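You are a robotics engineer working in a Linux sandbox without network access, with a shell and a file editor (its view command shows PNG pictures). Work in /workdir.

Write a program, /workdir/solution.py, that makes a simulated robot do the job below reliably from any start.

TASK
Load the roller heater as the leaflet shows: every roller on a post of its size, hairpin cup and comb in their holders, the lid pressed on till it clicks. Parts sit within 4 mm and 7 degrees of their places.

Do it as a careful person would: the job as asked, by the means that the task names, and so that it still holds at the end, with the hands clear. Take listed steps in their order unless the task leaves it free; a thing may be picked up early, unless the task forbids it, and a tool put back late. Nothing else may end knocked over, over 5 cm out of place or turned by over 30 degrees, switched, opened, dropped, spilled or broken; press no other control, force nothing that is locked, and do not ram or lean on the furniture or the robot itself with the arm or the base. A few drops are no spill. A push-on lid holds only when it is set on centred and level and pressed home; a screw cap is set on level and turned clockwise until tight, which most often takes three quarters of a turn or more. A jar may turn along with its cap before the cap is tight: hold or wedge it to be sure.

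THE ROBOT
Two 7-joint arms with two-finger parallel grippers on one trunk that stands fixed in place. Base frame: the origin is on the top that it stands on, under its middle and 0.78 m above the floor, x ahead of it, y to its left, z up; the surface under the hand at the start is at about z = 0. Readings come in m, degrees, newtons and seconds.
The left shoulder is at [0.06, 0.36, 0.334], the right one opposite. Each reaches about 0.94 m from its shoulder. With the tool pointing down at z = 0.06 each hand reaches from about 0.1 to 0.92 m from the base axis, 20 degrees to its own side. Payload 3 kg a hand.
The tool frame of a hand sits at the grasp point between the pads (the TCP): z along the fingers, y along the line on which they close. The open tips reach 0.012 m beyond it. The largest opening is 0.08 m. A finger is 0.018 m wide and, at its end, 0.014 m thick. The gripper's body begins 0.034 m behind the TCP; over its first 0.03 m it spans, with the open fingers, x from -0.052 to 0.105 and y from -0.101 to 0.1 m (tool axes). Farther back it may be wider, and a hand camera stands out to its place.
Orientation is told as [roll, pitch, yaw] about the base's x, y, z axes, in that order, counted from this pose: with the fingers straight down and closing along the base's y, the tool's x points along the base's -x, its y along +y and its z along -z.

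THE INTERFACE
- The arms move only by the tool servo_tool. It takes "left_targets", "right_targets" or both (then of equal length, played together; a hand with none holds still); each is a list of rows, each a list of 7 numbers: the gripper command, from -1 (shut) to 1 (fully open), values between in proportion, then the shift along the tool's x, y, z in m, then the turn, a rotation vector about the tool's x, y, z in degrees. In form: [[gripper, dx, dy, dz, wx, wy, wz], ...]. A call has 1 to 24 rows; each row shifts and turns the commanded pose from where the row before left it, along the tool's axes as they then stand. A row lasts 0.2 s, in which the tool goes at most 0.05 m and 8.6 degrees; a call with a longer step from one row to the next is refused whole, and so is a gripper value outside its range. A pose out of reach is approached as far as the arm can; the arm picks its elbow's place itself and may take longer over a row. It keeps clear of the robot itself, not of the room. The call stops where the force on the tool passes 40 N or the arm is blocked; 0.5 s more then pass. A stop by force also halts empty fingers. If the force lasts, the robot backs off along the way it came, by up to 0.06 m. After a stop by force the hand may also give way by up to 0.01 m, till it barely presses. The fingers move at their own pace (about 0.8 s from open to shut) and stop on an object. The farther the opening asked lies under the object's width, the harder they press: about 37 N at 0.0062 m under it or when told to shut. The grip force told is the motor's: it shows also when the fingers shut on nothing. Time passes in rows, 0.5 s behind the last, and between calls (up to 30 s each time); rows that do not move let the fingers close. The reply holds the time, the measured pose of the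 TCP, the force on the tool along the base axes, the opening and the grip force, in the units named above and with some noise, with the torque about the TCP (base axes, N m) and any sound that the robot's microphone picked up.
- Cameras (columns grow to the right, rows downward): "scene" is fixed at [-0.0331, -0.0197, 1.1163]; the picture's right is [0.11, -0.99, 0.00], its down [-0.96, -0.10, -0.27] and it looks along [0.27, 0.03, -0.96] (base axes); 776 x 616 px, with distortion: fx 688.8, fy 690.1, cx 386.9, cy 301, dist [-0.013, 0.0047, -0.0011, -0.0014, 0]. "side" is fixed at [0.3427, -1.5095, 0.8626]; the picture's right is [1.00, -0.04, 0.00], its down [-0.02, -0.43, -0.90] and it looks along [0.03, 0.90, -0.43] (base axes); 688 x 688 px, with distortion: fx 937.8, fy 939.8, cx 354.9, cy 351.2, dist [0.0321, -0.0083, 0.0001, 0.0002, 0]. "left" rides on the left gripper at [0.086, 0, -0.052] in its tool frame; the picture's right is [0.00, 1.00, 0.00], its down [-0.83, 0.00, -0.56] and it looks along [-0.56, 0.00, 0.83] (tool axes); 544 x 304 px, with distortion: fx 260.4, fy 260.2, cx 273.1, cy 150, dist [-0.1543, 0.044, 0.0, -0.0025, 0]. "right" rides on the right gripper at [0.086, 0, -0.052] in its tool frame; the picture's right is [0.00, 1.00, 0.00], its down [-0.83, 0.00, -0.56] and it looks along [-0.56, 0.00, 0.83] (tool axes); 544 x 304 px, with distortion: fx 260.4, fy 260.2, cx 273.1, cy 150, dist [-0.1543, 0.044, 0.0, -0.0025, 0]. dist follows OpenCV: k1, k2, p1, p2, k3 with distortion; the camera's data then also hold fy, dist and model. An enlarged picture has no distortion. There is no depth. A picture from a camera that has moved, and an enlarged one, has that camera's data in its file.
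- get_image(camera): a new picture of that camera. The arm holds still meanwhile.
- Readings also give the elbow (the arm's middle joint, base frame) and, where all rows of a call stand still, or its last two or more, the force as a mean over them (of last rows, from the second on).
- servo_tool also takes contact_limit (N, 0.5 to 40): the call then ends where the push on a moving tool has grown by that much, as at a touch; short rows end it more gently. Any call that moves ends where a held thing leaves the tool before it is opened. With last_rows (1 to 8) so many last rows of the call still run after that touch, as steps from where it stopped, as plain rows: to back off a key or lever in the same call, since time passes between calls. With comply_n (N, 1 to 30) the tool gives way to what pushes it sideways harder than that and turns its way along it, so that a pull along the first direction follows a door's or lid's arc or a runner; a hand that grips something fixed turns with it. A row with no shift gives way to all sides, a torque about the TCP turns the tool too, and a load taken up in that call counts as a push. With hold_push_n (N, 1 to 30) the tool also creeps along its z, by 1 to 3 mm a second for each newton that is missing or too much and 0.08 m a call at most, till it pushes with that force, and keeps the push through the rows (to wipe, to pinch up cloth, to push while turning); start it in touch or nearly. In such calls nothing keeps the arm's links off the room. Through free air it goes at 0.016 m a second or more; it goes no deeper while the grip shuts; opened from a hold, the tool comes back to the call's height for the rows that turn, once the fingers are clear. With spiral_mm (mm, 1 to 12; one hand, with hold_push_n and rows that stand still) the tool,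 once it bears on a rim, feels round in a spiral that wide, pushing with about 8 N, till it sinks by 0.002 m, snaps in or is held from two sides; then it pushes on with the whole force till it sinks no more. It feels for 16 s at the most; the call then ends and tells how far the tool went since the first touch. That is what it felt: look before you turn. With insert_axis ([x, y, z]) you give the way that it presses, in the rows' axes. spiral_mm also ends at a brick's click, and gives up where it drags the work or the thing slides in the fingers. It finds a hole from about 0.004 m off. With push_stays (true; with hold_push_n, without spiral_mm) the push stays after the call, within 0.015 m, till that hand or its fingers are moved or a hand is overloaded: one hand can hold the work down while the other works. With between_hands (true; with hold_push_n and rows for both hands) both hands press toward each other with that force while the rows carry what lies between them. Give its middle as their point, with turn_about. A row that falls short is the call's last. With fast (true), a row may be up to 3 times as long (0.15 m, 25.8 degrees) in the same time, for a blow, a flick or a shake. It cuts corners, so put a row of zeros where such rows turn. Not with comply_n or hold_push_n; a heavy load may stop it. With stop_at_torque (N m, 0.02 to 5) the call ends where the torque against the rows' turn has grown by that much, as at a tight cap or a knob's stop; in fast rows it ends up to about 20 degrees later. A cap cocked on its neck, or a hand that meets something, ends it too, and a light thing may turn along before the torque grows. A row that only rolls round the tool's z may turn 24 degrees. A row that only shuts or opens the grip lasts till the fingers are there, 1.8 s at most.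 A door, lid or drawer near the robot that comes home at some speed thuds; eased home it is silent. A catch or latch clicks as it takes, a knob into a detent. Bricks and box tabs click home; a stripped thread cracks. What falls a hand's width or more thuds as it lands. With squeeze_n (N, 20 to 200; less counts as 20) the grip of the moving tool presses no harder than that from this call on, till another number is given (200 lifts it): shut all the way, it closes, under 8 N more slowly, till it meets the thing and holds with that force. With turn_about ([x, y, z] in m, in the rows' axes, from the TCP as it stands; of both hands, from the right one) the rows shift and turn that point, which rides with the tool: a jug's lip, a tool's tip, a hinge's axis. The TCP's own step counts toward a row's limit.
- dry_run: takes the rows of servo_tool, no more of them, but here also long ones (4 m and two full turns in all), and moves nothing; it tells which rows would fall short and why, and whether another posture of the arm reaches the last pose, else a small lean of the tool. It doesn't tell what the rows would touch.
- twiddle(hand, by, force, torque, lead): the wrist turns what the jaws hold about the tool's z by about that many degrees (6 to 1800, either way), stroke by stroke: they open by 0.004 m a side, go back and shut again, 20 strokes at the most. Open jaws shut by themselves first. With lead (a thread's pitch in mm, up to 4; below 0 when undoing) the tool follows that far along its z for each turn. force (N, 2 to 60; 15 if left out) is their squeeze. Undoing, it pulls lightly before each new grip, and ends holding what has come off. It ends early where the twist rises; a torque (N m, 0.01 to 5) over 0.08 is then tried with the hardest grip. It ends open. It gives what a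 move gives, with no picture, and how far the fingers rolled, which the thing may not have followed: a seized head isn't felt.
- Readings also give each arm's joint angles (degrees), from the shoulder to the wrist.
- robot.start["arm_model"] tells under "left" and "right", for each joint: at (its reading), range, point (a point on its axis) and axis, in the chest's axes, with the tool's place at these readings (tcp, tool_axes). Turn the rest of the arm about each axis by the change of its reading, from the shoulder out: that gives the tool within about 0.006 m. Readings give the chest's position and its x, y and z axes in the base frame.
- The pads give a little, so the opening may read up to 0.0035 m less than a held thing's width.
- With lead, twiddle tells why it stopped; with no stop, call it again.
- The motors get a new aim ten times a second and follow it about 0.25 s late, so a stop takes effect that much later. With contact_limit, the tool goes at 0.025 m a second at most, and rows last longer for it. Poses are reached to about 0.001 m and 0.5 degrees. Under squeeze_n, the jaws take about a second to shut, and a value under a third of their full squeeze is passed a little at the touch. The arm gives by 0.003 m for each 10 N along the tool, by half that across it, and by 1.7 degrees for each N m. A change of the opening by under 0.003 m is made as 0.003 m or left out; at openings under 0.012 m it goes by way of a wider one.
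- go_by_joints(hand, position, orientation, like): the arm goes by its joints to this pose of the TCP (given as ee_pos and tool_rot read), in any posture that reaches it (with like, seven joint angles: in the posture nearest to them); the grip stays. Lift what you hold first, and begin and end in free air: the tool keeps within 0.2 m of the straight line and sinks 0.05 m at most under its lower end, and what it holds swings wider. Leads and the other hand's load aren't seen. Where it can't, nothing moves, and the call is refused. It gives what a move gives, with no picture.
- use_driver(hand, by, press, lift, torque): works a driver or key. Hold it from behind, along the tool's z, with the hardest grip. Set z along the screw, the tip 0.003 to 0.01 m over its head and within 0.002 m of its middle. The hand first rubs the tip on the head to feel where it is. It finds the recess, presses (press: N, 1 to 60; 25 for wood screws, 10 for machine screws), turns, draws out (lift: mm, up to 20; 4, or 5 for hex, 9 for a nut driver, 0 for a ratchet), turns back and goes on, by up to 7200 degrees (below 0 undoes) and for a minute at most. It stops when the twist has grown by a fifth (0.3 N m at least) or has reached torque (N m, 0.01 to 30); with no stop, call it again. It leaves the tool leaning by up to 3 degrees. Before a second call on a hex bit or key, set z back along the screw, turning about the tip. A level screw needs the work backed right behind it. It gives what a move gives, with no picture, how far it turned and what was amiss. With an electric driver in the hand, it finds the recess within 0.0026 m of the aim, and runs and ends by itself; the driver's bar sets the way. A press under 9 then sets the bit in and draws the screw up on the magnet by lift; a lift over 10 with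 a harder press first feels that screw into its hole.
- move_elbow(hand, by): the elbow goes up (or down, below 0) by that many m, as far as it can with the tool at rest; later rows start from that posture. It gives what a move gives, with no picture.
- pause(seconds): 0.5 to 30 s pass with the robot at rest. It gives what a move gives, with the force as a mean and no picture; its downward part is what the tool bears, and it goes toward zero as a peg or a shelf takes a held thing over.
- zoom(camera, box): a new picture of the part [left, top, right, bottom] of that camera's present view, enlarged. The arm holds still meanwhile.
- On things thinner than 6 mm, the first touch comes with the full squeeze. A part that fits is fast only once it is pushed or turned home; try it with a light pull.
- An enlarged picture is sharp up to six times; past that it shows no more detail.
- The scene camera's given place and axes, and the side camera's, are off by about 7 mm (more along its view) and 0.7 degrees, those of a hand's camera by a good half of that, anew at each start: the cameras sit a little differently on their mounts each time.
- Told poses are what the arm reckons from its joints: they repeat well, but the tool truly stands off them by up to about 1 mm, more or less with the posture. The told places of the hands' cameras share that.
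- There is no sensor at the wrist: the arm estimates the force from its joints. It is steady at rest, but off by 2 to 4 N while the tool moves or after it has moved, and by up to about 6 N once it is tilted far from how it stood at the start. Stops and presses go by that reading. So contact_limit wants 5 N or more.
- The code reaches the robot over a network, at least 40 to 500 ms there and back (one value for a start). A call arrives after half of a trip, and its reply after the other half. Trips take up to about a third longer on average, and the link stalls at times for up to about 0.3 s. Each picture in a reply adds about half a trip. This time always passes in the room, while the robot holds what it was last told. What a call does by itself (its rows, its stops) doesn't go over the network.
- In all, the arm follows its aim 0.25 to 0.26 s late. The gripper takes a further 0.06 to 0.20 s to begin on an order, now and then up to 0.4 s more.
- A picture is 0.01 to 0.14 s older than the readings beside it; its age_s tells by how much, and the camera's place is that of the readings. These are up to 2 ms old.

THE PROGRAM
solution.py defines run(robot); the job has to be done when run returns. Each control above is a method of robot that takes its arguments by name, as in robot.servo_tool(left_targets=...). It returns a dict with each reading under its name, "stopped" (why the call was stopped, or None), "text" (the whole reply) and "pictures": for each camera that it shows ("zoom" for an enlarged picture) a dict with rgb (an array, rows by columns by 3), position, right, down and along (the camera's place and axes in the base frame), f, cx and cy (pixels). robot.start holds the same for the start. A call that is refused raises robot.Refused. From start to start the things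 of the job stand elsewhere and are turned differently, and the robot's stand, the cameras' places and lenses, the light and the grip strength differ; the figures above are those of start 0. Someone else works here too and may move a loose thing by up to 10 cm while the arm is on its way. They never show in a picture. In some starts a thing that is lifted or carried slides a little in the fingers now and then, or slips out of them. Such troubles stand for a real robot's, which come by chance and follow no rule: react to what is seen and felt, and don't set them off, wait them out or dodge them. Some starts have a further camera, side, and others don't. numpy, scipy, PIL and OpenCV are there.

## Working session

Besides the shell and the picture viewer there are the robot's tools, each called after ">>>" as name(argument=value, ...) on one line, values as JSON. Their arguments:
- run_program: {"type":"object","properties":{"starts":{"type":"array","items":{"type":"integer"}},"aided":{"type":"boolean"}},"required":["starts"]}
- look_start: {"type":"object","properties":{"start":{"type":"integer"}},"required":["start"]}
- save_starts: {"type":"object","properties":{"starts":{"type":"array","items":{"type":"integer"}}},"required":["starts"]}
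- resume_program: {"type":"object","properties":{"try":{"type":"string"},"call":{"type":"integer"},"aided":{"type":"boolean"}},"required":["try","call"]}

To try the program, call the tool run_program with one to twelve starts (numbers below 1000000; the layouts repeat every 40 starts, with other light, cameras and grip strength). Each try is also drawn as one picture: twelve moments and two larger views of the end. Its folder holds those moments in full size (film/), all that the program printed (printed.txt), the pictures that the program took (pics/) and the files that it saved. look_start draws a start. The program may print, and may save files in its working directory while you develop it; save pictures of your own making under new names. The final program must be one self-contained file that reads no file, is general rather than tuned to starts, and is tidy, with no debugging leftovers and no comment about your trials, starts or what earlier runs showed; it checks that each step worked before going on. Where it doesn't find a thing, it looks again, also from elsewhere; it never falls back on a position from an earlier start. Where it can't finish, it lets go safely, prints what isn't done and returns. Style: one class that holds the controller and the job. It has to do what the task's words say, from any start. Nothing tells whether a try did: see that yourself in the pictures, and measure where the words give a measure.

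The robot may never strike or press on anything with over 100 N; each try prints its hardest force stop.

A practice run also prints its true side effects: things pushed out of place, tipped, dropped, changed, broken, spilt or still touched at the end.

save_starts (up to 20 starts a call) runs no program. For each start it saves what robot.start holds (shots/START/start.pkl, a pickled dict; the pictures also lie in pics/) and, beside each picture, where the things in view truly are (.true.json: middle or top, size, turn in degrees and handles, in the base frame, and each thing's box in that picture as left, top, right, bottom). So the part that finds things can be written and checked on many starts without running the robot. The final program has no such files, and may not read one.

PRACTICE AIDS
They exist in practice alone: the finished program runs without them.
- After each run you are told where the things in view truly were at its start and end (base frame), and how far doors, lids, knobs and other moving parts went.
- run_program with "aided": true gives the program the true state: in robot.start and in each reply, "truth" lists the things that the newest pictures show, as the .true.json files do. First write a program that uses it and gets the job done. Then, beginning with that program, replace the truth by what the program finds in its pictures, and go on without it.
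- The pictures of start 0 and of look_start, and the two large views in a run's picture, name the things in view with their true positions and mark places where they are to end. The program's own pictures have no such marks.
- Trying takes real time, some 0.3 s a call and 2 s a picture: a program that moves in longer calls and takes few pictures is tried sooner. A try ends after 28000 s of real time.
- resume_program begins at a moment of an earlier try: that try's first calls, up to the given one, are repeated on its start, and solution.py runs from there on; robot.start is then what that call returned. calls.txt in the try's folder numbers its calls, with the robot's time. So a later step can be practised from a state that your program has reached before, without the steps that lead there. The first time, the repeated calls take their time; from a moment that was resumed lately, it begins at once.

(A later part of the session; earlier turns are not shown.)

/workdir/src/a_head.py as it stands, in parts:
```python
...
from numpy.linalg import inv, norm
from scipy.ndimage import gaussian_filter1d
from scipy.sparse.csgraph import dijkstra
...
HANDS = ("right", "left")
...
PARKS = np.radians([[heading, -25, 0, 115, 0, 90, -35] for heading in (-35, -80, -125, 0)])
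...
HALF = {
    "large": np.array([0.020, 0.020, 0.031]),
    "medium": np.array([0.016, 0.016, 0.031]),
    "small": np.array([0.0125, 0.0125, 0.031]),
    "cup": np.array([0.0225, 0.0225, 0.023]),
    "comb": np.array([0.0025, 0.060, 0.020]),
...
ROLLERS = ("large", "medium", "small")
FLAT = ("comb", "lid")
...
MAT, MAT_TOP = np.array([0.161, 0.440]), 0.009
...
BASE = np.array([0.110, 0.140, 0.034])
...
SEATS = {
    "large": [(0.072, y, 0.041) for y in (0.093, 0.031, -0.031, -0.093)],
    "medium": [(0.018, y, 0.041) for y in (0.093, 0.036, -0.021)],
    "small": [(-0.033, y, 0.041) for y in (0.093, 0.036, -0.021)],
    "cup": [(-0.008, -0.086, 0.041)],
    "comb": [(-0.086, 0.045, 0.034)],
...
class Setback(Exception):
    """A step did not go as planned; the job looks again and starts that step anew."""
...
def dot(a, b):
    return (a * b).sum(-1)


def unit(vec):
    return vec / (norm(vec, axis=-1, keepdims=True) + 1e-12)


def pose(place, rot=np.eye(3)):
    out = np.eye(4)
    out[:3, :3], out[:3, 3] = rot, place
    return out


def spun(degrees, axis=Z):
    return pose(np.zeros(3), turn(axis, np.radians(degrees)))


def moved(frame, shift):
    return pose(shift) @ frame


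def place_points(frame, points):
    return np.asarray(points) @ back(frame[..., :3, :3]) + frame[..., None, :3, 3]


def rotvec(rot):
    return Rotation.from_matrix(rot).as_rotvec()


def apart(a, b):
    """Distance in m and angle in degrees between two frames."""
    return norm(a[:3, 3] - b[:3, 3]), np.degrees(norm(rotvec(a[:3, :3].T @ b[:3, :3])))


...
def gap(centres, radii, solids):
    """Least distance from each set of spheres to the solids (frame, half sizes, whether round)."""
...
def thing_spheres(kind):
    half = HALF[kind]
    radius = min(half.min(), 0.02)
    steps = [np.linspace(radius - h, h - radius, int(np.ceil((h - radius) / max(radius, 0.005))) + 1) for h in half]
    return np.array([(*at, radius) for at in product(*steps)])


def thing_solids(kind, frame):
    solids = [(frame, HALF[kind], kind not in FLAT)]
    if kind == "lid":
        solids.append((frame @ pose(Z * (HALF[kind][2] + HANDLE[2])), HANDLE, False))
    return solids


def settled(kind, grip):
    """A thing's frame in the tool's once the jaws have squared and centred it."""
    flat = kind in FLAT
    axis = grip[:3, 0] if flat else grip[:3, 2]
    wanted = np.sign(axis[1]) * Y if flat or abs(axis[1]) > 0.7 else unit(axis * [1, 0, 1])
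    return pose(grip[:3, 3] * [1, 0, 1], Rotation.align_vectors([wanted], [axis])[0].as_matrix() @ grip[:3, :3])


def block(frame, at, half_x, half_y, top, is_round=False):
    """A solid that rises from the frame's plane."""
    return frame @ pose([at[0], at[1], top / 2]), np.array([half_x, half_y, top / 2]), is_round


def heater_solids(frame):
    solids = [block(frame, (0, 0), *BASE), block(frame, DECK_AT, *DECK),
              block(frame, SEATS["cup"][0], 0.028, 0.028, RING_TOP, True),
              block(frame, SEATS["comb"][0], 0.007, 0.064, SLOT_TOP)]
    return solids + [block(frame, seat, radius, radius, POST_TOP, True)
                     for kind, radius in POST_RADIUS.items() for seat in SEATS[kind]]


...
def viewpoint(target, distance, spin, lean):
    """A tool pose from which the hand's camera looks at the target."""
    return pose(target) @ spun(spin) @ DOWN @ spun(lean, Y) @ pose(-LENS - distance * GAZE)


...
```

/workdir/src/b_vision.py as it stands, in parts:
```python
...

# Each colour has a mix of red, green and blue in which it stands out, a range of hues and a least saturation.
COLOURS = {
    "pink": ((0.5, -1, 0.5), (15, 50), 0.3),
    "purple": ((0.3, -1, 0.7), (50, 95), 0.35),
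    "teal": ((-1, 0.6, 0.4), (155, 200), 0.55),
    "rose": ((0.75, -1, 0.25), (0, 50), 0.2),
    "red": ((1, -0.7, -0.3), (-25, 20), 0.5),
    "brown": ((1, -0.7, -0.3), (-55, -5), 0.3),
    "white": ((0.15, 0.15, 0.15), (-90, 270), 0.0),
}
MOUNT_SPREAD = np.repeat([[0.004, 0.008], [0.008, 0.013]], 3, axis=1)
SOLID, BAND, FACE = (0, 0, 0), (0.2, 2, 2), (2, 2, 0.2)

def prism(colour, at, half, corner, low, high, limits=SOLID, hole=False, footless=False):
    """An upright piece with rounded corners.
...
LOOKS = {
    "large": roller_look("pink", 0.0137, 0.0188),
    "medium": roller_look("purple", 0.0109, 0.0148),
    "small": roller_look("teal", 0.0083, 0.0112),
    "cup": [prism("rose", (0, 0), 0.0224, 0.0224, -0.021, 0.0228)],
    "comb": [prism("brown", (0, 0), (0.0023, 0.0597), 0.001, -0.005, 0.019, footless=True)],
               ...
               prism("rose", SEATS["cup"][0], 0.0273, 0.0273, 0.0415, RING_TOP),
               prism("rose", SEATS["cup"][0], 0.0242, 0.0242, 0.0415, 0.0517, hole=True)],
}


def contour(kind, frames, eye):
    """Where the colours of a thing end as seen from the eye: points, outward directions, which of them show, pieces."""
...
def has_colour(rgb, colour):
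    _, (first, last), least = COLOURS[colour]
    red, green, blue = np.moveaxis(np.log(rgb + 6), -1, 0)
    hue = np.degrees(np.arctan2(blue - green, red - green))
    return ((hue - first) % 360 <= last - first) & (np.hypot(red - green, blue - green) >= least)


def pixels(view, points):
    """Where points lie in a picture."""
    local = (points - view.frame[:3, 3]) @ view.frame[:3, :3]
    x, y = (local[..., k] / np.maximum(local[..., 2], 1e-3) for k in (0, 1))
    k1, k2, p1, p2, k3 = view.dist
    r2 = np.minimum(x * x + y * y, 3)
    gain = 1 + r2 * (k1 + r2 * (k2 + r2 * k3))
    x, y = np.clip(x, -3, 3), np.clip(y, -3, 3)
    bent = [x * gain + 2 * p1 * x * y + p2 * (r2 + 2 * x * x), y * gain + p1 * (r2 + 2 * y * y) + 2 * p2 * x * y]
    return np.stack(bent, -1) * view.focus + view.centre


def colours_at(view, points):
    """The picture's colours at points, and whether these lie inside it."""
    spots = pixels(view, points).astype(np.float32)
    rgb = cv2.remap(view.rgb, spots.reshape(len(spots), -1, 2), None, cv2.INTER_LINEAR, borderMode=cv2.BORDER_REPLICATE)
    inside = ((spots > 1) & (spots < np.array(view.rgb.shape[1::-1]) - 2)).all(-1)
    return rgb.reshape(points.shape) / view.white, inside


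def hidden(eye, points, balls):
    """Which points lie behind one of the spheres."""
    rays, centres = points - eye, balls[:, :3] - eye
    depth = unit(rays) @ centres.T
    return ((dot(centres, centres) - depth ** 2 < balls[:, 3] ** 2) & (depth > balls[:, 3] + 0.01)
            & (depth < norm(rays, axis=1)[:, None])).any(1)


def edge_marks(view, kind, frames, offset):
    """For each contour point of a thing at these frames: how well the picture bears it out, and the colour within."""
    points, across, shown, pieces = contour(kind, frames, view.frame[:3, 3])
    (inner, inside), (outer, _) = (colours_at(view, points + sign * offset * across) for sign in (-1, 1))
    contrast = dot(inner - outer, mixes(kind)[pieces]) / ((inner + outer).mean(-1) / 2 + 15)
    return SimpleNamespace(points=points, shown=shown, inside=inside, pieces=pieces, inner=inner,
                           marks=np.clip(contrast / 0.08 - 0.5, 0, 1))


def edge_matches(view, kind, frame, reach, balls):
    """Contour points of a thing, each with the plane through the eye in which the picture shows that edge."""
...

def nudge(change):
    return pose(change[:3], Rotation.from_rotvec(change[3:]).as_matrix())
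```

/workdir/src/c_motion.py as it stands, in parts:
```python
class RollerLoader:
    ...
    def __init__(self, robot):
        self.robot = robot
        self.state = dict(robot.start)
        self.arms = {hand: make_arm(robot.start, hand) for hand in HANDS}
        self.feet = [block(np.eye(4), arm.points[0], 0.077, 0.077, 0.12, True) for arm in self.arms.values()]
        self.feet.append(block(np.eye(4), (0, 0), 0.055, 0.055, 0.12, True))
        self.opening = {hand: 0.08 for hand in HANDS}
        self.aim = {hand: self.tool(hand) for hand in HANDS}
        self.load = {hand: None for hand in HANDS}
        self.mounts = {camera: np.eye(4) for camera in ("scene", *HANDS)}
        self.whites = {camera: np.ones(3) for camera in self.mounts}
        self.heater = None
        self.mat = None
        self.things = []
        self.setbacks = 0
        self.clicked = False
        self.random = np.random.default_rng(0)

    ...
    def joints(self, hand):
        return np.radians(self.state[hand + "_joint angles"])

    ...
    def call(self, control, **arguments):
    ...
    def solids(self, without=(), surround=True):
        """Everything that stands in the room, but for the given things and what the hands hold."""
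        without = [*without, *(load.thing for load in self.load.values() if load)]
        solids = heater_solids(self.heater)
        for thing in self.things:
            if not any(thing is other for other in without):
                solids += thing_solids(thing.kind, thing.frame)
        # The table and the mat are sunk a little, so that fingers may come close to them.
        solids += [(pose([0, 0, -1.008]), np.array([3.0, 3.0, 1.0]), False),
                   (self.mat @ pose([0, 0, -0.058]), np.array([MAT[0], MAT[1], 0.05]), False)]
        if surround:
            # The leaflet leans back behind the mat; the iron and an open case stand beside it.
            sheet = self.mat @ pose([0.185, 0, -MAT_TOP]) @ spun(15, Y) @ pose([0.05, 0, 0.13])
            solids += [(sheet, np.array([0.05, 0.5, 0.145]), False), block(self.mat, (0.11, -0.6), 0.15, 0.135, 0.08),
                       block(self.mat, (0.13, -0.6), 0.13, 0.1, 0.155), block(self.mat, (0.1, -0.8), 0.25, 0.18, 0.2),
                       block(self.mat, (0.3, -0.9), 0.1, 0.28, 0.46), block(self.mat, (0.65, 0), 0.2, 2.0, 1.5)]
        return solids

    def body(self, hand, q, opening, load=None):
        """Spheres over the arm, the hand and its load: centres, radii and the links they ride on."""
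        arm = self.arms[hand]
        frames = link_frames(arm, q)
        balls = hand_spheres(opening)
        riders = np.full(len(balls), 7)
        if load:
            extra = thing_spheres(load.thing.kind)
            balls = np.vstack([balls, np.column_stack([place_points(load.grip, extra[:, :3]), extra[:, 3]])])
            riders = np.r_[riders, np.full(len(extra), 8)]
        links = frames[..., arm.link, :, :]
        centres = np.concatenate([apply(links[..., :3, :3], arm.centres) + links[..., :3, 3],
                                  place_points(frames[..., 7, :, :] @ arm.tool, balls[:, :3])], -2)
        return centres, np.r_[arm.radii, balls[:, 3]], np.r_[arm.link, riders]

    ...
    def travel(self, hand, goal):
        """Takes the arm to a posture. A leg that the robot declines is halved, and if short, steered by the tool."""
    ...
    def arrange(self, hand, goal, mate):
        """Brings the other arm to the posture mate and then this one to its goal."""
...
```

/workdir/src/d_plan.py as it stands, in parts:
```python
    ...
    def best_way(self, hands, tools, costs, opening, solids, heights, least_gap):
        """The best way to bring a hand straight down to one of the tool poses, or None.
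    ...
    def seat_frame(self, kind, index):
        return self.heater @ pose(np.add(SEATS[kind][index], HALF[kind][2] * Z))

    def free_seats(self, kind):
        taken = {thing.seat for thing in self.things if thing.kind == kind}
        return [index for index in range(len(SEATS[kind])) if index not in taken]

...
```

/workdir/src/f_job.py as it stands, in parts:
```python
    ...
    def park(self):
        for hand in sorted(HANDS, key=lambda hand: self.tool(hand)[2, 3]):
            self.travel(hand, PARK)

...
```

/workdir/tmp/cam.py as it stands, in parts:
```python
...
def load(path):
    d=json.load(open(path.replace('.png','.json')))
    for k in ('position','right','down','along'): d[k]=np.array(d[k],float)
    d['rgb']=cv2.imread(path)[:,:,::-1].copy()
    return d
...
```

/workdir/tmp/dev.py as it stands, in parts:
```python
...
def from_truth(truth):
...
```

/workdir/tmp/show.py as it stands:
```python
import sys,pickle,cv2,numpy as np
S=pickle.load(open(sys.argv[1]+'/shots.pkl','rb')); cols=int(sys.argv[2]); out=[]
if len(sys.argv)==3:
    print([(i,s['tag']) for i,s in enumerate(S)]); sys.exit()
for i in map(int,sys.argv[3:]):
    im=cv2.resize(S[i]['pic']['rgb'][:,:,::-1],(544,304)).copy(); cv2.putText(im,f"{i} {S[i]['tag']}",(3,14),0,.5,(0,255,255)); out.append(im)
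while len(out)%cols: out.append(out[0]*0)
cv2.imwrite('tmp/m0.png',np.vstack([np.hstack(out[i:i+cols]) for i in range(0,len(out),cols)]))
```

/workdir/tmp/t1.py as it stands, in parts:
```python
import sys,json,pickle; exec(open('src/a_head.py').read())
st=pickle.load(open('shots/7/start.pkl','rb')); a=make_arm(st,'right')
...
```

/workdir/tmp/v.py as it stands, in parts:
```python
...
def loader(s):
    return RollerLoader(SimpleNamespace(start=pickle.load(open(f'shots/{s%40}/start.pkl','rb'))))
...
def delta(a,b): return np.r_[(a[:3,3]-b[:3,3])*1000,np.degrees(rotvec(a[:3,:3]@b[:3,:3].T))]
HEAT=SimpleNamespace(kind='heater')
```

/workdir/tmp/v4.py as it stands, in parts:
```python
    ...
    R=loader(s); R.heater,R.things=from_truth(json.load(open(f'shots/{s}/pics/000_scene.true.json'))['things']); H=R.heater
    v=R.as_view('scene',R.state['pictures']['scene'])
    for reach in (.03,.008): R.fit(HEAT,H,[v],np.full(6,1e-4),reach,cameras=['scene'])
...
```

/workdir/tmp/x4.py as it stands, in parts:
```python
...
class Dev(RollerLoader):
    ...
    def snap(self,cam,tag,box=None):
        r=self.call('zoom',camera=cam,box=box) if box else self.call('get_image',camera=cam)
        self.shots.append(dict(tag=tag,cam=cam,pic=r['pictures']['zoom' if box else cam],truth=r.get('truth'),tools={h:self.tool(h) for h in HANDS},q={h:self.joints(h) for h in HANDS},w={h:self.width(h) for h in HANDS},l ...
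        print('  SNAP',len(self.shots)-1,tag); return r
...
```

```bash
cd /workdir && python tmp/show.py runs/010_start7 3; python tmp/show.py runs/010_start32 3; python - <<'E'
import pickle,cv2,numpy as np
out=[]
for s in (7,32):
    S=pickle.load(open(f'/workdir/runs/010_start{s}/shots.pkl','rb'))
    for j,x in enumerate(S):
        if x['cam']=='scene' or not x['truth']: continue
        p=x['pic']; Rm=np.array([p['right'],p['down'],p['along']])
        for t in x['truth']:
            if 'hair roller' in t['name'] and t['tilt']>60:
                d=np.array(t['centre'])-p['position']; c=Rm@d; a=np.radians(t['yaw']+90); cs=abs(np.cos(a)*d[0]+np.sin(a)*d[1])/np.linalg.norm(d)
                u,v=p['cx']+p['f']*c[0]/c[2],p['cy']+p['f']*c[1]/c[2]; r=int(p['f']*.05/c[2])
                if c[2]>0 and cs>.3 and np.linalg.norm(d)<.4 and 30<u<514 and 20<v<284:
                    im=cv2.resize(cv2.getRectSubPix(p['rgb'][:,:,::-1].copy(),(2*r,2*r),(u,v)),(200,200),interpolation=cv2.INTER_CUBIC); cv2.putText(im,f'{s}/{j} {cs:.2f} {np.linalg.norm(d):.2f}',(2,12),0,.45,(0,255,255)); out.append(im)
print(len(out)); out=out[:32]
while len(out)%8: out.append(out[0]*0)
cv2.imwrite('/workdir/tmp/m0.png',np.vstack([np.hstack(out[i:i+8]) for i in range(0,len(out),8)]))
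E
```

```text
[(0, 'survey'), (1, 'hover large'), (2, 'near large'), (3, 'over large'), (4, 'seated large'), (5, 'after large'), (6, 'hover large'), (7, 'near large'), (8, 'over large'), (9, 'seated large'), (10, 'after large'), (11, 'hover large'), (12, 'near large'), (13, 'over large'), (14, 'seated large'), (15, 'after large'), (16, 'hover large'), (17, 'near large'), (18, 'over large'), (19, 'seated large'), (20, 'after large'), (21, 'survey'), (22, 'hover medium'), (23, 'near medium'), (24, 'over medium'), (25, 'seated medium'), (26, 'after medium'), (27, 'hover medium'), (28, 'near medium'), (29, 'hover medium'), (30, 'near medium'), (31, 'over medium'), (32, 'seated medium'), (33, 'after medium'), (34, 'hover medium'), (35, 'near medium'), (36, 'offer'), (37, 'taker'), (38, 'meet'), (39, 'taker near'), (40, 'over medium'), (41, 'seated medium'), (42, 'after medium'), (43, 'survey'), (44, 'hover small'), (45, 'near small'), (46, 'over small'), (47, 'seated small'), (48, 'after small'), (49, 'hover small')]
[(0, 'survey'), (1, 'hover large'), (2, 'near large'), (3, 'over large'), (4, 'seated large'), (5, 'after large'), (6, 'hover large'), (7, 'near large'), (8, 'over large'), (9, 'seated large'), (10, 'after large'), (11, 'hover large'), (12, 'near large'), (13, 'over large'), (14, 'seated large'), (15, 'after large'), (16, 'hover large'), (17, 'near large'), (18, 'over large'), (19, 'seated large'), (20, 'after large'), (21, 'survey'), (22, 'hover medium'), (23, 'near medium'), (24, 'over medium'), (25, 'seated medium'), (26, 'after medium'), (27, 'hover medium'), (28, 'near medium'), (29, 'over medium'), (30, 'seated medium'), (31, 'after medium'), (32, 'hover medium'), (33, 'near medium'), (34, 'offer'), (35, 'taker'), (36, 'meet'), (37, 'taker near'), (38, 'over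 medium'), (39, 'seated medium'), (40, 'after medium'), (41, 'survey'), (42, 'hover small'), (43, 'near small'), (44, 'over small'), (45, 'seated small'), (46, 'after small'), (47, 'hover small'), (48, 'near small'), (49, 'offer'), (50, 'taker'), (51, 'meet'), (52, 'taker near'), (53, 'hover small'), (54, 'near small'), (55, 'hover small'), (56, 'near small'), (57, 'offer'), (58, 'taker'), (59, 'meet'), (60, 'taker near')]
27
```

View /workdir/tmp/m0.png

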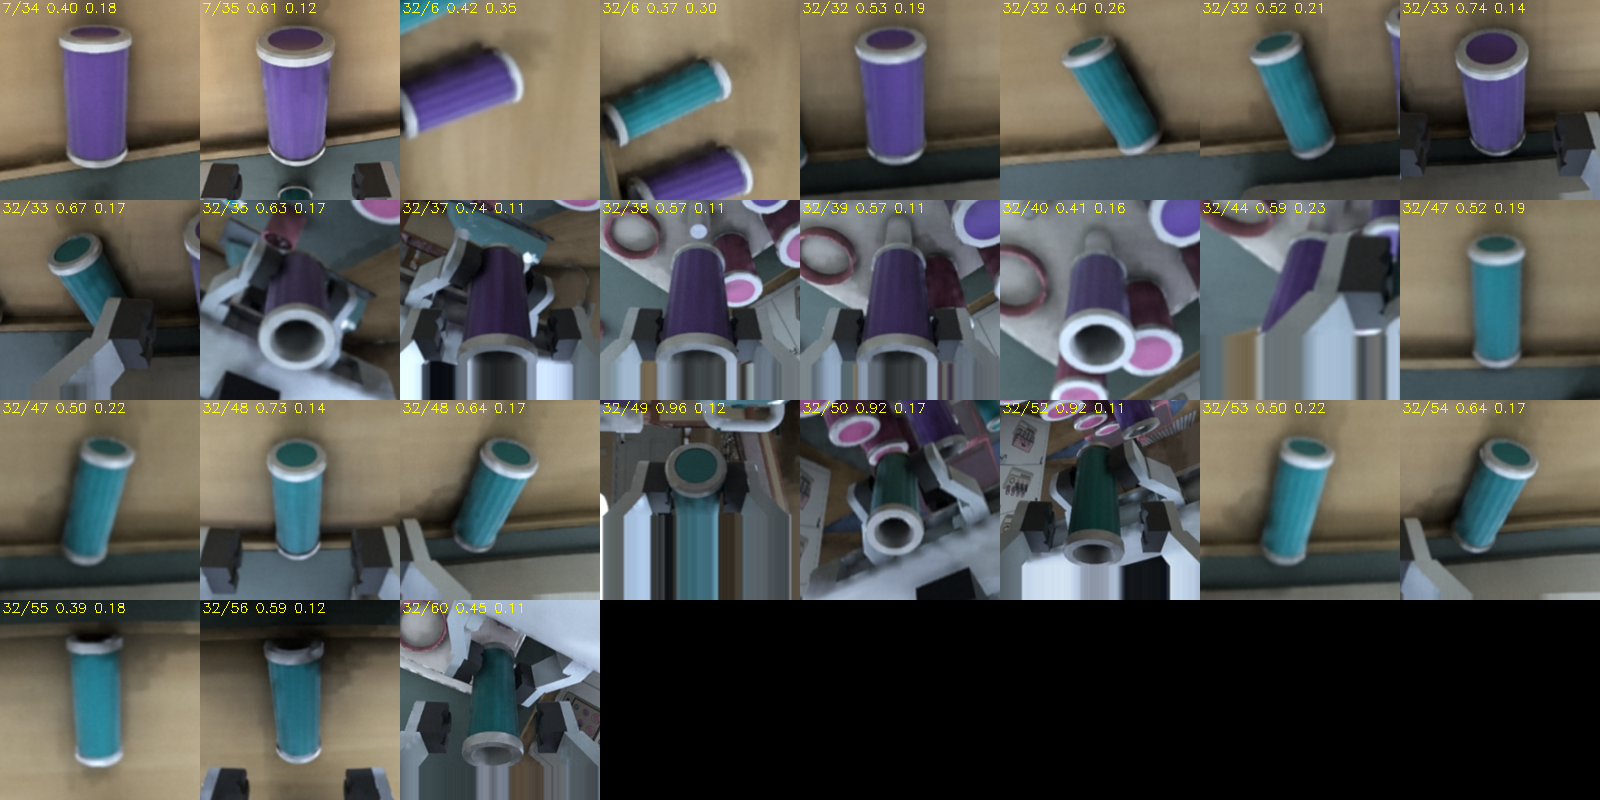

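```bash
cd /workdir && python - <<'E'
p='src/b_vision.py'; s=open(p).read()
a=s.index('# Each colour has'); b=s.index('MOUNT_SPREAD')
s=s[:a]+'''# Each colour has a mix of red, green and blue in which it stands out, a range of hues and a least saturation.
COLOURS = {
    "pink": ((0.5, -1, 0.5), (25, 50), 0.33),
    "purple": ((0.3, -1, 0.7), (54, 92), 0.33),
    "teal": ((-1, 0.6, 0.4), (160, 192), 0.45),
    "rose": ((0.75, -1, 0.25), (0, 36), 0.2),
    "red": ((1, -0.7, -0.3), (-14, 12), 0.5),
    "brown": ((1, -0.7, -0.3), (-46, -5), 0.22),
    "green": ((-1, 0.6, 0.4), (130, 230), 0.05),
    "white": ((0.15, 0.15, 0.15), (-90, 270), 0.0),
}
'''+s[b:]
s=s.replace('''SOLID, BAND, FACE =''','''# How far a thing may differ from where it is expected, along and about the three axes (m and radians).
ON_GROUND = np.array([0.01, 0.01, 0.001, 1e-4, 1e-4, 0.1])
ROLLED = np.array([0.01, 0.01, 0.003, 0.05, 0.05, 0.2])
IN_FINGERS = np.array([0.004, 5e-4, 0.004, 0.005, 0.1, 0.005])
FOUND, SEEN = 0.6, 0.4
SOLID, BAND, FACE =''')
s=s.replace('''0.0415, 0.0517, hole=True)],
''','''0.0415, 0.0517, hole=True)],
    "mat": [prism("green", (0, 0), MAT - 0.004, 0.001, 0, 0, FACE)],
''')
s=s.replace('''def pixels(view, points):''','''def tint(rgb, colour):
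    return rgb @ COLOURS[colour][0] / (rgb.mean(-1) + 15)


def pixels(view, points):''')
s=s.replace('''def nudge(change):''','''def rests(kind):
    """The ways in which a thing may stand or lie: frames over a spot on the ground, and the height of its colour there."""
    first = LOOKS[kind][0].middle
    if kind == "heater":
        return [([spun(angle) @ pose(first * [-1, -1, 0]) for angle in range(0, 360, 3)], first[2])]
    radius, _, height = HALF[kind]
    ways = [([spun(angle) @ pose(height * Z) for angle in (range(0, 180, 3) if kind in FLAT else [0])], height + first[2])]
    if kind in ROLLERS:
        ways.append(([spun(angle) @ pose(radius * Z) @ spun(90, Y) for angle in range(0, 180, 10)], 2 * radius))
    return ways


def likely_frames(view, kind, ground, count):
    """The frames over a grid of ground spots at which a picture most likely shows a thing of this kind."""
    piece, found = LOOKS[kind][0], []
    window = int(np.clip(np.ptp(piece.rim[:, 0]) / 0.003, 1, 15)) | 1
    for frames, height in rests(kind):
        rgb, inside = colours_at(view, ground + height * Z)
        mask = (has_colour(rgb, piece.colour) & inside).astype(float)
        near, far = uniform_filter(mask, window), uniform_filter(mask, 3 * window + 4)
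        seeds = ground[near > 0.35][np.argsort((far - near)[near > 0.35])[:600 if kind in FLAT else 2500]]
        if not len(seeds):
            continue
        scores = []
        for frame in frames:
            placed = np.tile(frame, (len(seeds), 1, 1))
            placed[:, :3, 3] += seeds
            edge = edge_marks(view, kind, placed, 0.005 if kind in ("lid", "heater") else 0.0025)
            scores.append((edge.marks * edge.shown * edge.inside).sum(1) / np.maximum(edge.shown.sum(1), 1))
        best, turns = np.max(scores, 0), np.argmax(scores, 0)
        for _ in range(count):
            i = best.argmax()
            if best[i] > 0.25:
                found.append(moved(frames[turns[i]], seeds[i]))
                best[norm(seeds - seeds[i], axis=1) < 0.012] = 0
    return found


def nudge(change):''')
s=s.replace('''def edge_marks(view, kind, frames, offset):
    """For each contour point of a thing at these frames: how well the picture bears it out, and the colour within."""
    points, across, shown, pieces = contour(kind, frames, view.frame[:3, 3])
''','''def edge_marks(view, kind, frames, offset):
    """For each contour point of a thing at these frames: how well the picture bears it out, and the colour within."""
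    points, across, shown, pieces = contour(kind, frames, view.frame[:3, 3])
    offset = np.maximum(offset, 1.2 * norm(points - view.frame[:3, 3], axis=-1, keepdims=True) / view.focus[0])
''')
open(p,'w').write(s)
p='src/a_head.py'; s=open(p).read()
s=s.replace('from scipy.ndimage import gaussian_filter1d','from scipy.ndimage import gaussian_filter1d, uniform_filter')
s=s.replace('''def thing_solids(kind, frame):''','''def placed_spheres(kind, frame):
    balls = thing_spheres(kind)
    return np.column_stack([place_points(frame, balls[:, :3]), balls[:, 3]])


def thing_solids(kind, frame):''')
open(p,'w').write(s)
p='src/c_motion.py'; s=open(p).read()
s=s.replace('''            extra = thing_spheres(load.thing.kind)
            balls = np.vstack([balls, np.column_stack([place_points(load.grip, extra[:, :3]), extra[:, 3]])])
''','''            extra = placed_spheres(load.thing.kind, load.grip)
            balls = np.vstack([balls, extra])
''')
s=s.replace('''        without = [*without, *(load.thing''','''        if self.heater is None:
            return [block(np.eye(4), (1.15, 0), 1.0, 2.0, 0.3)]
        without = [*without, *(load.thing''')
s=s.replace('''        self.things = []
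''','''        self.things = []
        self.written_off = 0
''')
open(p,'w').write(s)
E
cat > src/e_sight.py <<'E'

    # ------------------------------------------------------------ pictures and fitting

    def as_view(self, camera, picture):
        balls = [np.column_stack(self.body(hand, self.joints(hand), self.width(hand))[:2]) for hand in HANDS]
        told = pose(picture["position"], Rotation.from_matrix(
            np.column_stack([picture[axis] for axis in ("right", "down", "along")])).as_matrix())
        return SimpleNamespace(camera=camera, told=told, frame=told @ self.mounts[camera], white=self.whites[camera],
                               rgb=cv2.GaussianBlur(np.asarray(picture["rgb"], np.float32), (0, 0), 0.7),
                               focus=np.array([picture["f"], picture.get("fy", picture["f"])]),
                               centre=np.array([picture["cx"], picture["cy"]]), dist=picture.get("dist", np.zeros(5)),
                               robot=np.vstack(balls))

    def look(self, camera):
        return self.as_view(camera, self.call("get_image", camera=camera)["pictures"][camera])

    def tiles(self):
        """Enlarged pictures from the scene camera that cover the mat and its surroundings."""
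        whole, views = self.as_view("scene", self.robot.start["pictures"]["scene"]), []
        for spot in place_points(self.mat, [(-0.04, y, 0.03) for y in (0.39, 0.13, -0.13, -0.39)]):
            middle, half = pixels(whole, spot), 0.25 * whole.focus[0] / norm(spot - whole.frame[:3, 3])
            middle = np.clip(middle, half, np.array(whole.rgb.shape[1::-1]) - half)
            box = np.r_[middle - half, middle + half].astype(int).tolist()
            views.append(self.as_view("scene", self.call("zoom", camera="scene", box=box)["pictures"]["zoom"]))
        return views

    def peek(self, hands, targets, spins, leans, distance):
        """Takes a hand to where its camera looks at one of the targets; gives that view, or None."""
        choices = list(product(targets, spins, leans))
        tools = [viewpoint(target, distance, spin, lean) for target, spin, lean in choices]
        costs = np.array([abs(lean - leans[0]) / 15 for _, _, lean in choices])
        plan = self.best_way(hands, tools, costs, 0.08, self.solids(), (0,), 0.02)
        if not plan:
            return None
        self.arrange(plan.hand, plan.q, plan.mate)
        return self.look(plan.hand)

    def holder(self, thing):
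        return next((hand for hand in HANDS if self.load[hand] and self.load[hand].thing is thing), None)

    def screens(self, view, thing):
        """Spheres over all that may hide the thing in a view."""
        balls = [view.robot]
        for other in self.things:
            hand = self.holder(other)
            if other is not thing:
                balls.append(placed_spheres(other.kind, self.tool(hand) @ self.load[hand].grip if hand else other.frame))
        return np.vstack(balls)

    def judge(self, thing, frame, views):
        """How well the views bear out the thing at this frame, and how much of it the best of them shows."""
        marks, colours, seen = [], [], 0
        for view in views:
            edge = edge_marks(view, thing.kind, frame, 0.0014)
            used = edge.shown & edge.inside & ~hidden(view.frame[:3, 3], edge.points, self.screens(view, thing))
            marks.append(edge.marks[used])
            colours.append(edge.inner[used & ((edge.pieces == 0) | (thing.kind in ROLLERS))])
            seen = max(seen, used.sum() / max(edge.shown.sum(), 1))
        marks, colours = np.concatenate(marks), np.concatenate(colours)
        tinted = not len(colours) or has_colour(colours, LOOKS[thing.kind][0].colour).mean() > 0.35
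        return marks.mean() * (1 if tinted or thing.kind == "heater" else 0.3) if len(marks) else 0, seen

    def fit(self, thing, frame, views, spread, reach, axes=np.eye(3), cameras=()):
        """Moves the frame until the thing's contour lies on the edges in the views.

        The spread tells how far it may shift along and turn about the axes. The mounts of the given cameras are fitted too."""
        spread = np.concatenate([spread, *(MOUNT_SPREAD[int(camera == "scene")] for camera in cameras)])
        mounts = [np.r_[self.mounts[camera][:3, 3], rotvec(self.mounts[camera][:3, :3])] for camera in cameras]
        total, screens = np.concatenate([np.zeros(6), *mounts]) / spread, [self.screens(view, thing) for view in views]
        for width in np.geomspace(reach, 0.0015, 5):
            rows, misses, noises = [], [], []
            for view, balls in zip(views, screens):
                points, normals, _ = edge_matches(view, thing.kind, frame, width, balls)
                rays, rot = points - view.frame[:3, 3], view.frame[:3, :3]
                blocks = [normals @ axes, np.cross(points - frame[:3, 3], normals) @ axes]
                for camera in cameras:
                    blocks += [-part @ rot * (camera == view.camera) for part in (normals, np.cross(rays, normals))]
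                rows.append(np.hstack(blocks) * spread)
                misses.append(dot(normals, rays))
                noises.append(0.0005 + norm(rays, axis=1) / view.focus[0])
            rows, misses, noises = (np.concatenate(part) for part in (rows, misses, noises))
            change = np.zeros(len(spread))
            for scale in np.geomspace(width, width / 4, 6):
                weights = 1 / (1 + ((misses + rows @ change) / scale) ** 2) ** 2 / noises ** 2
                change = -np.linalg.solve(rows.T * weights @ rows + np.eye(len(spread)), rows.T * weights @ misses + total)
            total += change
            change *= spread
            around = pose(frame[:3, 3], axes)
            frame = around @ nudge(change[:6]) @ inv(around) @ frame
            for i, camera in enumerate(cameras, 1):
                self.mounts[camera] = self.mounts[camera] @ nudge(change[6 * i:6 * i + 6])
            for view in views:
                view.frame = view.told @ self.mounts[view.camera]
        return frame

    def closed_end(self, thing, frame, view):
        """1 where the view shows that a roller's closed end is its frame's top, -1 where its foot, else 0."""
        eye = view.frame[:3, 3]
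        side = np.sign((eye - frame[:3, 3]) @ frame[:3, 2])
        face = place_points(frame, [(x, y, side * HALF[thing.kind][2]) for x, y in product((-0.003, 0, 0.003), repeat=2)])
        rgb, inside = colours_at(view, face[None])
        facing = side * unit(eye - face[4]) @ frame[:3, 2]
        if facing < 0.3 or not inside.all() or hidden(eye, face, self.screens(view, thing)).any():
            return 0
        return side * np.sign(np.median(tint(rgb, LOOKS[thing.kind][0].colour)) - 0.18)

    def place(self, thing, frame, views, reach):
        """Fits a thing that rests near this frame: its new frame, score, how much of it shows, whether its ends are told."""
        views = [view for view in views if edge_marks(view, thing.kind, frame, 0).inside.any()]
        if not views:
            return SimpleNamespace(frame=frame, score=0, seen=0, told=False)
        frame, told = self.fit(thing, frame, views, ROLLED if thing.kind in ROLLERS else ON_GROUND, reach), 0
        if abs(frame[2, 2]) < 0.7:
            told = sum(self.closed_end(thing, frame, view) for view in views)
            frame = frame @ spun(180 * (told < 0), X)
        elif thing.kind in ROLLERS and frame[2, 2] > np.cos(np.radians(5)):
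            frame = pose(frame[:3, 3])
        score, seen = self.judge(thing, frame, views)
        return SimpleNamespace(frame=frame, score=score, seen=seen, told=told != 0)

    # ------------------------------------------------------------ finding things

    def ground(self, kind):
        """A grid of spots on whatever a thing of this kind may rest on."""
        spots = np.stack([*np.mgrid[-0.05:0.65:0.003, -0.75:0.75:0.003], np.zeros((234, 500))], -1)
        if kind == "heater":
            return spots + MAT_TOP * Z
        for frame, half, _ in [(self.mat, np.r_[MAT, 0], False), *heater_solids(self.heater)[:2]]:
            over = (np.abs(place_points(inv(frame), spots)[..., :2]) < half[:2]).all(-1)
            spots[over, 2] = frame[2, 3] + half[2]
        return spots

    def missing(self, kind):
        return len(SEATS[kind]) - sum(thing.kind == kind for thing in self.things)

    def find_heater(self, views):
        ground = self.ground("heater")
        fits = [self.place(HEATER, frame, views, 0.006) for view in views for frame in likely_frames(view, "heater", ground, 3)]
        best = max((fit for fit in fits if fit.seen > SEEN), key=lambda fit: fit.score, default=None)
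        return best.frame if best and best.score > 0.5 else None

    def search(self, views):
        """Looks in the views for the things that are not known, and takes the best matches that do not overlap."""
        found = []
        for kind in filter(self.missing, SEATS):
            ground = self.ground(kind)
            frames = [frame for view in views for frame in likely_frames(view, kind, ground, self.missing(kind) + 3)]
            frames += [self.seat_frame(kind, seat) for seat in self.free_seats(kind)]
            for frame in frames:
                thing = SimpleNamespace(kind=kind, frame=frame, seat=None, told=False)
                if not self.overlaps(thing):
                    fit = self.place(thing, frame, views, 0.004)
                    thing.frame, thing.told = fit.frame, fit.told
                    found += [thing] if fit.score > FOUND / 2 else []
        while found:
            ratings = np.array([self.judge(thing, thing.frame, views) for thing in found])
            best = (ratings[:, 0] * (ratings[:, 1] > SEEN) * (3 + ratings[:, 1])).argmax()
            if ratings[best, 0] < FOUND or ratings[best, 1] <= SEEN:
                break
            self.settle(found[best], found[best].frame)
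            self.things.append(found[best])
            found = [thing for thing in found if self.missing(thing.kind) and not self.overlaps(thing)]

    def overlaps(self, thing):
        balls = placed_spheres(thing.kind, thing.frame)
        others = [other for other in self.things if not self.holder(other) and (thing.kind == "lid") == (other.kind == "lid")]
        return gap(balls[:, :3], balls[:, 3], [thing_solids(other.kind, other.frame)[0] for other in others]) < -0.005

    def settle(self, thing, frame):
        """Notes where a thing is and whether that is one of its seats."""
        thing.frame, thing.seat = frame, None
        for index in range(len(SEATS[thing.kind])):
            seat = self.seat_frame(thing.kind, index)
            square = thing.kind not in FLAT or abs(frame[:3, 0] @ seat[:3, 1]) < 0.08
            if norm(frame[:3, 3] - seat[:3, 3]) < 0.006 and frame[2, 2] > 0.98 and square:
                thing.frame, thing.seat = seat, index

    def recheck(self, things, views):
        """Fits known things anew, and forgets and returns those that the views show to be gone."""
        gone = []
        for thing in things:
            fit = self.place(thing, thing.frame, views, 0.005)
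            if fit.seen > SEEN and fit.score > FOUND - 0.1:
                self.settle(thing, fit.frame)
                thing.told |= fit.told
            elif fit.seen > SEEN + 0.2:
                gone.append(thing)
        self.things = [thing for thing in self.things if not any(thing is other for other in gone)]
        return gone

    def move_heater(self, frame):
        self.heater = frame
        for thing in self.things:
            if thing.seat is not None:
                thing.frame = self.seat_frame(thing.kind, thing.seat)

    def sight_heater(self, views):
        """Follows the heater if it has been moved."""
        fit = self.place(HEATER, self.heater, views, 0.006)
        if fit.seen > SEEN / 2 and fit.score < 0.4:
            frame = self.find_heater(self.tiles())
            if frame is not None and apart(frame, self.heater)[0] > 0.003:
                self.move_heater(frame)
                raise Setback("the heater has been moved")
        elif fit.score > self.judge(HEATER, self.heater, views)[0] + 0.05:
            self.move_heater(fit.frame)

    def prepare(self):
        """Finds the heater and fits the cameras' mounts to it, from several sides."""
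        self.park()
        rough = self.find_heater([self.look("scene")])
        if rough is None:
            for hand in HANDS:
                self.travel(hand, PARKS[1])
            rough = self.find_heater([self.look("scene")])
        if rough is None:
            raise Setback("the heater is not to be seen")
        self.heater = rough
        self.mat = self.fit(SimpleNamespace(kind="mat"), rough @ pose(0.03 * X), [self.look("scene")], ON_GROUND, 0.03)
        tiles, views = self.tiles(), []
        self.search(tiles)
        for hand, (distance, spin, lean) in product(HANDS, SIDES):
            view = self.peek([hand], [rough[:3, 3] + 0.04 * Z], range(spin - 30, spin + 31, 20), [lean], distance)
            views += [view] if view else []
        self.calibrate(tiles, views)

    def calibrate(self, tiles, views):
        found = (self.find_heater([view]) for view in views)
        heater = next((frame for frame in found if frame is not None), None)
        if heater is None:
            self.heater = None
            raise Setback("the hands' cameras do not find the heater")
        self.mat, self.things = heater @ inv(self.heater) @ self.mat, []
        self.mounts["scene"] = inv(tiles[0].told) @ heater @ inv(self.heater) @ tiles[0].frame
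        for view in tiles:
            view.frame = view.told @ self.mounts["scene"]
        self.heater = moved(heater, (MAT_TOP - heater[2, 3]) * Z)
        for reach in (0.014, 0.004):
            self.heater = self.fit(HEATER, self.heater, views + tiles, LEVEL, reach, cameras=list(self.mounts))
        self.mat = self.fit(SimpleNamespace(kind="mat"), self.mat, tiles, LEVEL, 0.012)
        plain = place_points(self.heater, [[(x, y, BASE[2]) for x in (-0.103, -0.068) for y in np.linspace(-0.12, 0.12, 9)]])
        for camera in self.whites:
            samples = [rgb[inside] for rgb, inside in (colours_at(view, plain) for view in views + tiles if view.camera == camera)]
            white = np.median(np.vstack([*samples, np.ones((1, 3))]), 0)
            self.whites[camera] = self.whites[camera] * white / white.mean()

    def survey(self):
        """Checks on everything from the scene camera; what that does not show, the hands look for."""
        views = self.tiles()
        self.sight_heater(views)
        self.recheck(self.things, views)
        self.search(views)
        spots = place_points(self.mat, list(product((-0.2, -0.03, 0.14), (-0.48, -0.3, -0.1, 0.1, 0.3, 0.48), [0.03])))
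        around = np.array(list(product((-0.06, 0, 0.06), (-0.06, 0, 0.06), [0])))
        shade = [hidden(views[0].frame[:3, 3], spot + around, views[0].robot).sum() for spot in spots]
        for spot in spots[np.argsort(np.negative(shade), kind="stable")]:
            if sum(map(self.missing, SEATS)) <= self.written_off:
                break
            view = self.peek(HANDS, [spot], range(0, 360, 30), (-15, 0, -30, 15), 0.27)
            self.search([view] if view else [])
        self.written_off = sum(map(self.missing, SEATS))

    def inspect(self, thing):
        """Looks at the ends of a lying roller until it is plain which is the closed one."""
        heading = np.degrees(np.arctan2(thing.frame[1, 2], thing.frame[0, 2]))
        for spins, distance in product([(0, 180, 25, -25, 155, 205), (0, 35, -35), (180, 145, 215)], (0.22, 0.3)):
            if thing.told:
                return
            view = self.peek(HANDS, [thing.frame[:3, 3]], heading + np.array(spins), (0, 10, 20), distance)
            if view and self.recheck([thing], [view]):
                raise Setback(f"the {thing.kind} part is not where it was")
        if not thing.told:
            raise Setback(f"the ends of a {thing.kind} roller are not to be seen")

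    def sight(self, thing, views, required=True):
        """Fits the thing that is to be taken, and its neighbours, to the views from close by."""
        before = thing.frame
        fit = self.place(thing, thing.frame, views, 0.007)
        score, seen = self.judge(thing, fit.frame, views[-1:])
        if score < FOUND - 0.1 and (required or seen > SEEN) or fit.frame[:3, 2] @ before[:3, 2] < 0:
            thing.frame = fit.frame if score > FOUND else before
            raise Setback(f"the {thing.kind} part is not as it was")
        if seen > SEEN / 2:
            thing.frame = fit.frame
        near = [other for other in self.things if other is not thing and other.seat is None
                and apart(other.frame, before)[0] < 0.1]
        if not self.setbacks and self.recheck(near, views[-1:]):
            raise Setback(f"something near the {thing.kind} part has been moved")

    def sight_load(self, hand, views):
        """Follows the load if it has slid in the fingers."""
        load, tool = self.load[hand], self.tool(hand)
        before = tool @ load.grip
        frame = self.fit(load.thing, before, views, IN_FINGERS, 0.008, tool[:3, :3])
        if self.judge(load.thing, frame, views)[0] > max(FOUND - 0.1, self.judge(load.thing, before, views)[0] + 0.05):
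            load.grip = settled(load.thing.kind, inv(tool) @ frame)
E
python - <<'E'
p='/workdir/src/b_vision.py'; s=open(p).read()
s=s.replace('ON_GROUND = np','LEVEL = np.array([0.02, 0.02, 1e-4, 1e-4, 1e-4, 0.1])\nON_GROUND = np')
s=s.replace('FOUND, SEEN = 0.6, 0.4\n','''FOUND, SEEN = 0.6, 0.4
HEATER = SimpleNamespace(kind="heater")
# Distance, spin and lean of the views of the heater that fit a hand camera's mount.
SIDES = ((0.32, 0, 0), (0.24, 70, -15), (0.3, 180, 15), (0.22, -70, 15), (0.26, 180, -20))
''')
open(p,'w').write(s)
E
cat > tmp/v5.py <<'E'
exec(open('tmp/v.py').read())
for s in map(int,sys.argv[1:]):
    R=loader(s); H,T=from_truth(json.load(open(f'shots/{s}/pics/000_scene.true.json'))['things']); t=time.time()
    v=R.as_view('scene',R.state['pictures']['scene']); F=R.find_heater([v])
    if F is None: print(s,'NONE'); continue
    M=R.fit(SimpleNamespace(kind='mat'),F@pose(.03*X),[v],ON_GROUND,.03)
    print(s,delta(F,H),np.array(R.judge(HEAT,F,[v])),'mat',delta(inv(F)@M,np.eye(4)),np.array(R.judge(SimpleNamespace(kind='mat'),M,[v])),'%.1f'%(time.time()-t),flush=True)
E
export OMP_NUM_THREADS=1; python tmp/v5.py $(seq 0 19) > tmp/o1 2>&1 & python tmp/v5.py $(seq 20 39) > tmp/o2 2>&1; wait; cat tmp/o1 tmp/o2
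```

```text
0 [-6.58  0.2   0.08  0.   -0.    0.38] [0.93 1.  ] mat [27.29 -0.43 -0.01 -0.   -0.   -0.01] [0.71 0.96] 0.2
1 [-0.55  5.76  0.08  0.    0.    0.33] [1. 1.] mat [27.75  3.02 -0.01  0.   -0.    0.02] [0.69 0.91] 0.2
2 [ 0.26 -3.92 -0.1   0.    0.    0.28] [0.99 1.  ] mat [28.37  3.14  0.03  0.   -0.   -0.02] [0.92 0.79] 0.2
3 [-3.92  2.4   0.04 -0.   -0.    1.25] [0.91 1.  ] mat [26.75 -1.62 -0.   -0.   -0.   -0.2 ] [0.58 0.69] 0.2
4 [  4.9  -14.81   0.12  -0.    -0.    -0.52] [0.96 1.  ] mat [27.43 -0.65  0.   -0.   -0.   -0.13] [0.55 0.74] 0.3
5 NONE
6 [10.19 -6.33  0.02 -0.   -0.    0.65] [0.81 1.  ] mat [26.72 -2.64  0.   -0.   -0.   -0.45] [0.16 0.77] 0.6
7 [ 9.29  5.88 -0.11 -0.    0.   -0.01] [0.94 1.  ] mat [28.16  3.83 -0.01  0.   -0.    0.03] [0.94 0.8 ] 0.2
8 [-3.76  5.53  0.14 -0.   -0.    0.66] [0.96 1.  ] mat [27.53  0.9  -0.    0.   -0.    0.12] [0.75 0.83] 0.2
9 [-4.72  6.18 -0.01  0.    0.   -0.87] [0.93 1.  ] mat [27.91  7.56 -0.1   0.    0.    0.23] [0.8  0.86] 0.2
10 [ 1.06  1.07  0.09  0.   -0.    0.42] [0.93 1.  ] mat [27.74  2.33 -0.01 -0.   -0.   -0.08] [0.72 1.  ] 0.2
11 [20.32 -3.44  0.1  -0.    0.    0.15] [0.97 1.  ] mat [27.59  0.57  0.07  0.   -0.   -0.22] [0.69 0.91] 0.3
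12 [-11.42  -1.93   0.04  -0.     0.     0.21] [0.94 1.  ] mat [26.99  0.47  0.02  0.    0.   -0.07] [0.64 0.85] 0.2
13 [ -3.48 -16.6   -0.02   0.     0.     0.09] [0.81 1.  ] mat [ 28.6  -13.33  -0.12  -0.     0.     0.36] [0.84 0.9 ] 0.2
14 [-3.03 -4.69 -0.03  0.    0.   -0.25] [0.94 1.  ] mat [28.21  4.79  0.09  0.   -0.    0.11] [0.26 0.86] 0.2
15 [-0.83 -3.49  0.07 -0.    0.    0.87] [0.94 1.  ] mat [27.57 -1.37  0.13 -0.    0.   -0.15] [0.63 0.73] 0.2
16 [  7.83 -17.2    0.03  -0.    -0.     0.69] [0.86 1.  ] mat [26.94 -4.24  0.01 -0.   -0.   -0.48] [0.63 0.72] 0.2
17 [11.39 -5.94 -0.07 -0.    0.    0.33] [0.62 1.  ] mat [29.14  4.   -0.01  0.   -0.   -0.18] [0.92 0.78] 0.2
18 [-3.39  2.81 -0.02  0.    0.    0.26] [0.79 1.  ] mat [28.44  7.02 -0.11  0.    0.    0.04] [0.26 0.78] 0.2
19 [-4.7  -7.41  0.06 -0.    0.    0.59] [0.95 1.  ] mat [27.79  1.83 -0.    0.    0.   -0.01] [0.88 0.77] 0.2
20 [16.82 -5.55 -0.05 -0.    0.    0.12] [0.89 1.  ] mat [28.15 -7.   -0.04 -0.   -0.   -0.  ] [0.87 0.77] 0.2
21 [16.01 -1.22  0.11  0.   -0.   -0.09] [0.96 1.  ] mat [27.38  0.84 -0.   -0.   -0.    0.01] [0.65 0.89] 0.2
22 [-7.83  3.68 -0.13  0.    0.   -0.78] [0.99 1.  ] mat [28.04  4.21 -0.02  0.    0.    0.01] [0.88 0.8 ] 0.2
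23 [ 7.87  4.24  0.04 -0.    0.    0.94] [0.69 1.  ] mat [27.29 -3.05  0.01 -0.   -0.   -0.22] [0.67 0.76] 0.2
24 [-15.09 -13.13  -0.05   0.    -0.     0.2 ] [0.82 1.  ] mat [28.38  2.98 -0.01  0.    0.    0.01] [0.76 0.89] 0.2
25 [ 1.49 -8.32 -0.03  0.    0.   -0.23] [0.85 1.  ] mat [28.76  5.02  0.04 -0.   -0.    0.22] [0.92 0.75] 0.2
26 NONE
27 [ 14.15 -14.65   0.05  -0.    -0.    -0.48] [0.92 1.  ] mat [27.38 -0.57 -0.   -0.   -0.   -0.18] [0.62 0.75] 0.2
28 [-7.12 10.69 -0.1  -0.    0.   -0.02] [0.96 1.  ] mat [27.97  2.63 -0.    0.    0.   -0.01] [0.77 1.  ] 0.2
29 [-11.72  -3.24  -0.02  -0.     0.    -0.37] [0.94 1.  ] mat [27.73  1.78 -0.01  0.    0.   -0.07] [0.69 1.  ] 0.2
30 [ 2.68 -9.63 -0.02  0.    0.   -0.11] [0.81 1.  ] mat [ 28.53 -12.31  -0.05  -0.    -0.     0.14] [0.76 1.  ] 0.2
31 [-14.32 -20.37  -0.03  -0.     0.    -0.35] [0.93 1.  ] mat [27.46  1.14  0.01  0.   -0.    0.21] [0.76 1.  ] 0.2
32 [ 0.45  9.03  0.01  0.    0.   -0.21] [0.98 1.  ] mat [28.03  4.33 -0.02  0.    0.    0.06] [0.72 0.93] 0.2
33 [ 4.06 -5.77  0.06  0.   -0.   -0.28] [0.95 1.  ] mat [27.54 -0.45 -0.   -0.   -0.    0.02] [0.53 0.81] 0.2
34 [ 6.42  3.03  0.06 -0.   -0.   -0.05] [0.96 1.  ] mat [27.19  0.9  -0.01  0.    0.   -0.08] [0.69 0.74] 0.2
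35 [-13.22   1.64  -0.03   0.     0.     0.1 ] [0.8 1. ] mat [28.24 -9.28 -0.11 -0.    0.    0.18] [0.74 1.  ] 0.3
36 [ 0.87 -9.79  0.13 -0.    0.    0.05] [0.92 1.  ] mat [27.85  1.43 -0.    0.    0.   -0.07] [0.96 0.68] 0.2
37 [-14.15  -6.97  -0.02   0.     0.     0.02] [0.86 1.  ] mat [27.95  3.47 -0.03 -0.    0.    0.18] [0.91 0.79] 0.2
38 [-4.75  2.11  0.04 -0.   -0.    0.01] [0.94 1.  ] mat [26.93  0.25 -0.01  0.    0.   -0.16] [0.54 0.75] 0.2
39 [11.55  5.26  0.03  0.   -0.   -0.55] [0.94 1.  ] mat [27.38  0.62 -0.01  0.    0.    0.01] [0.68 1.  ] 0.2
```

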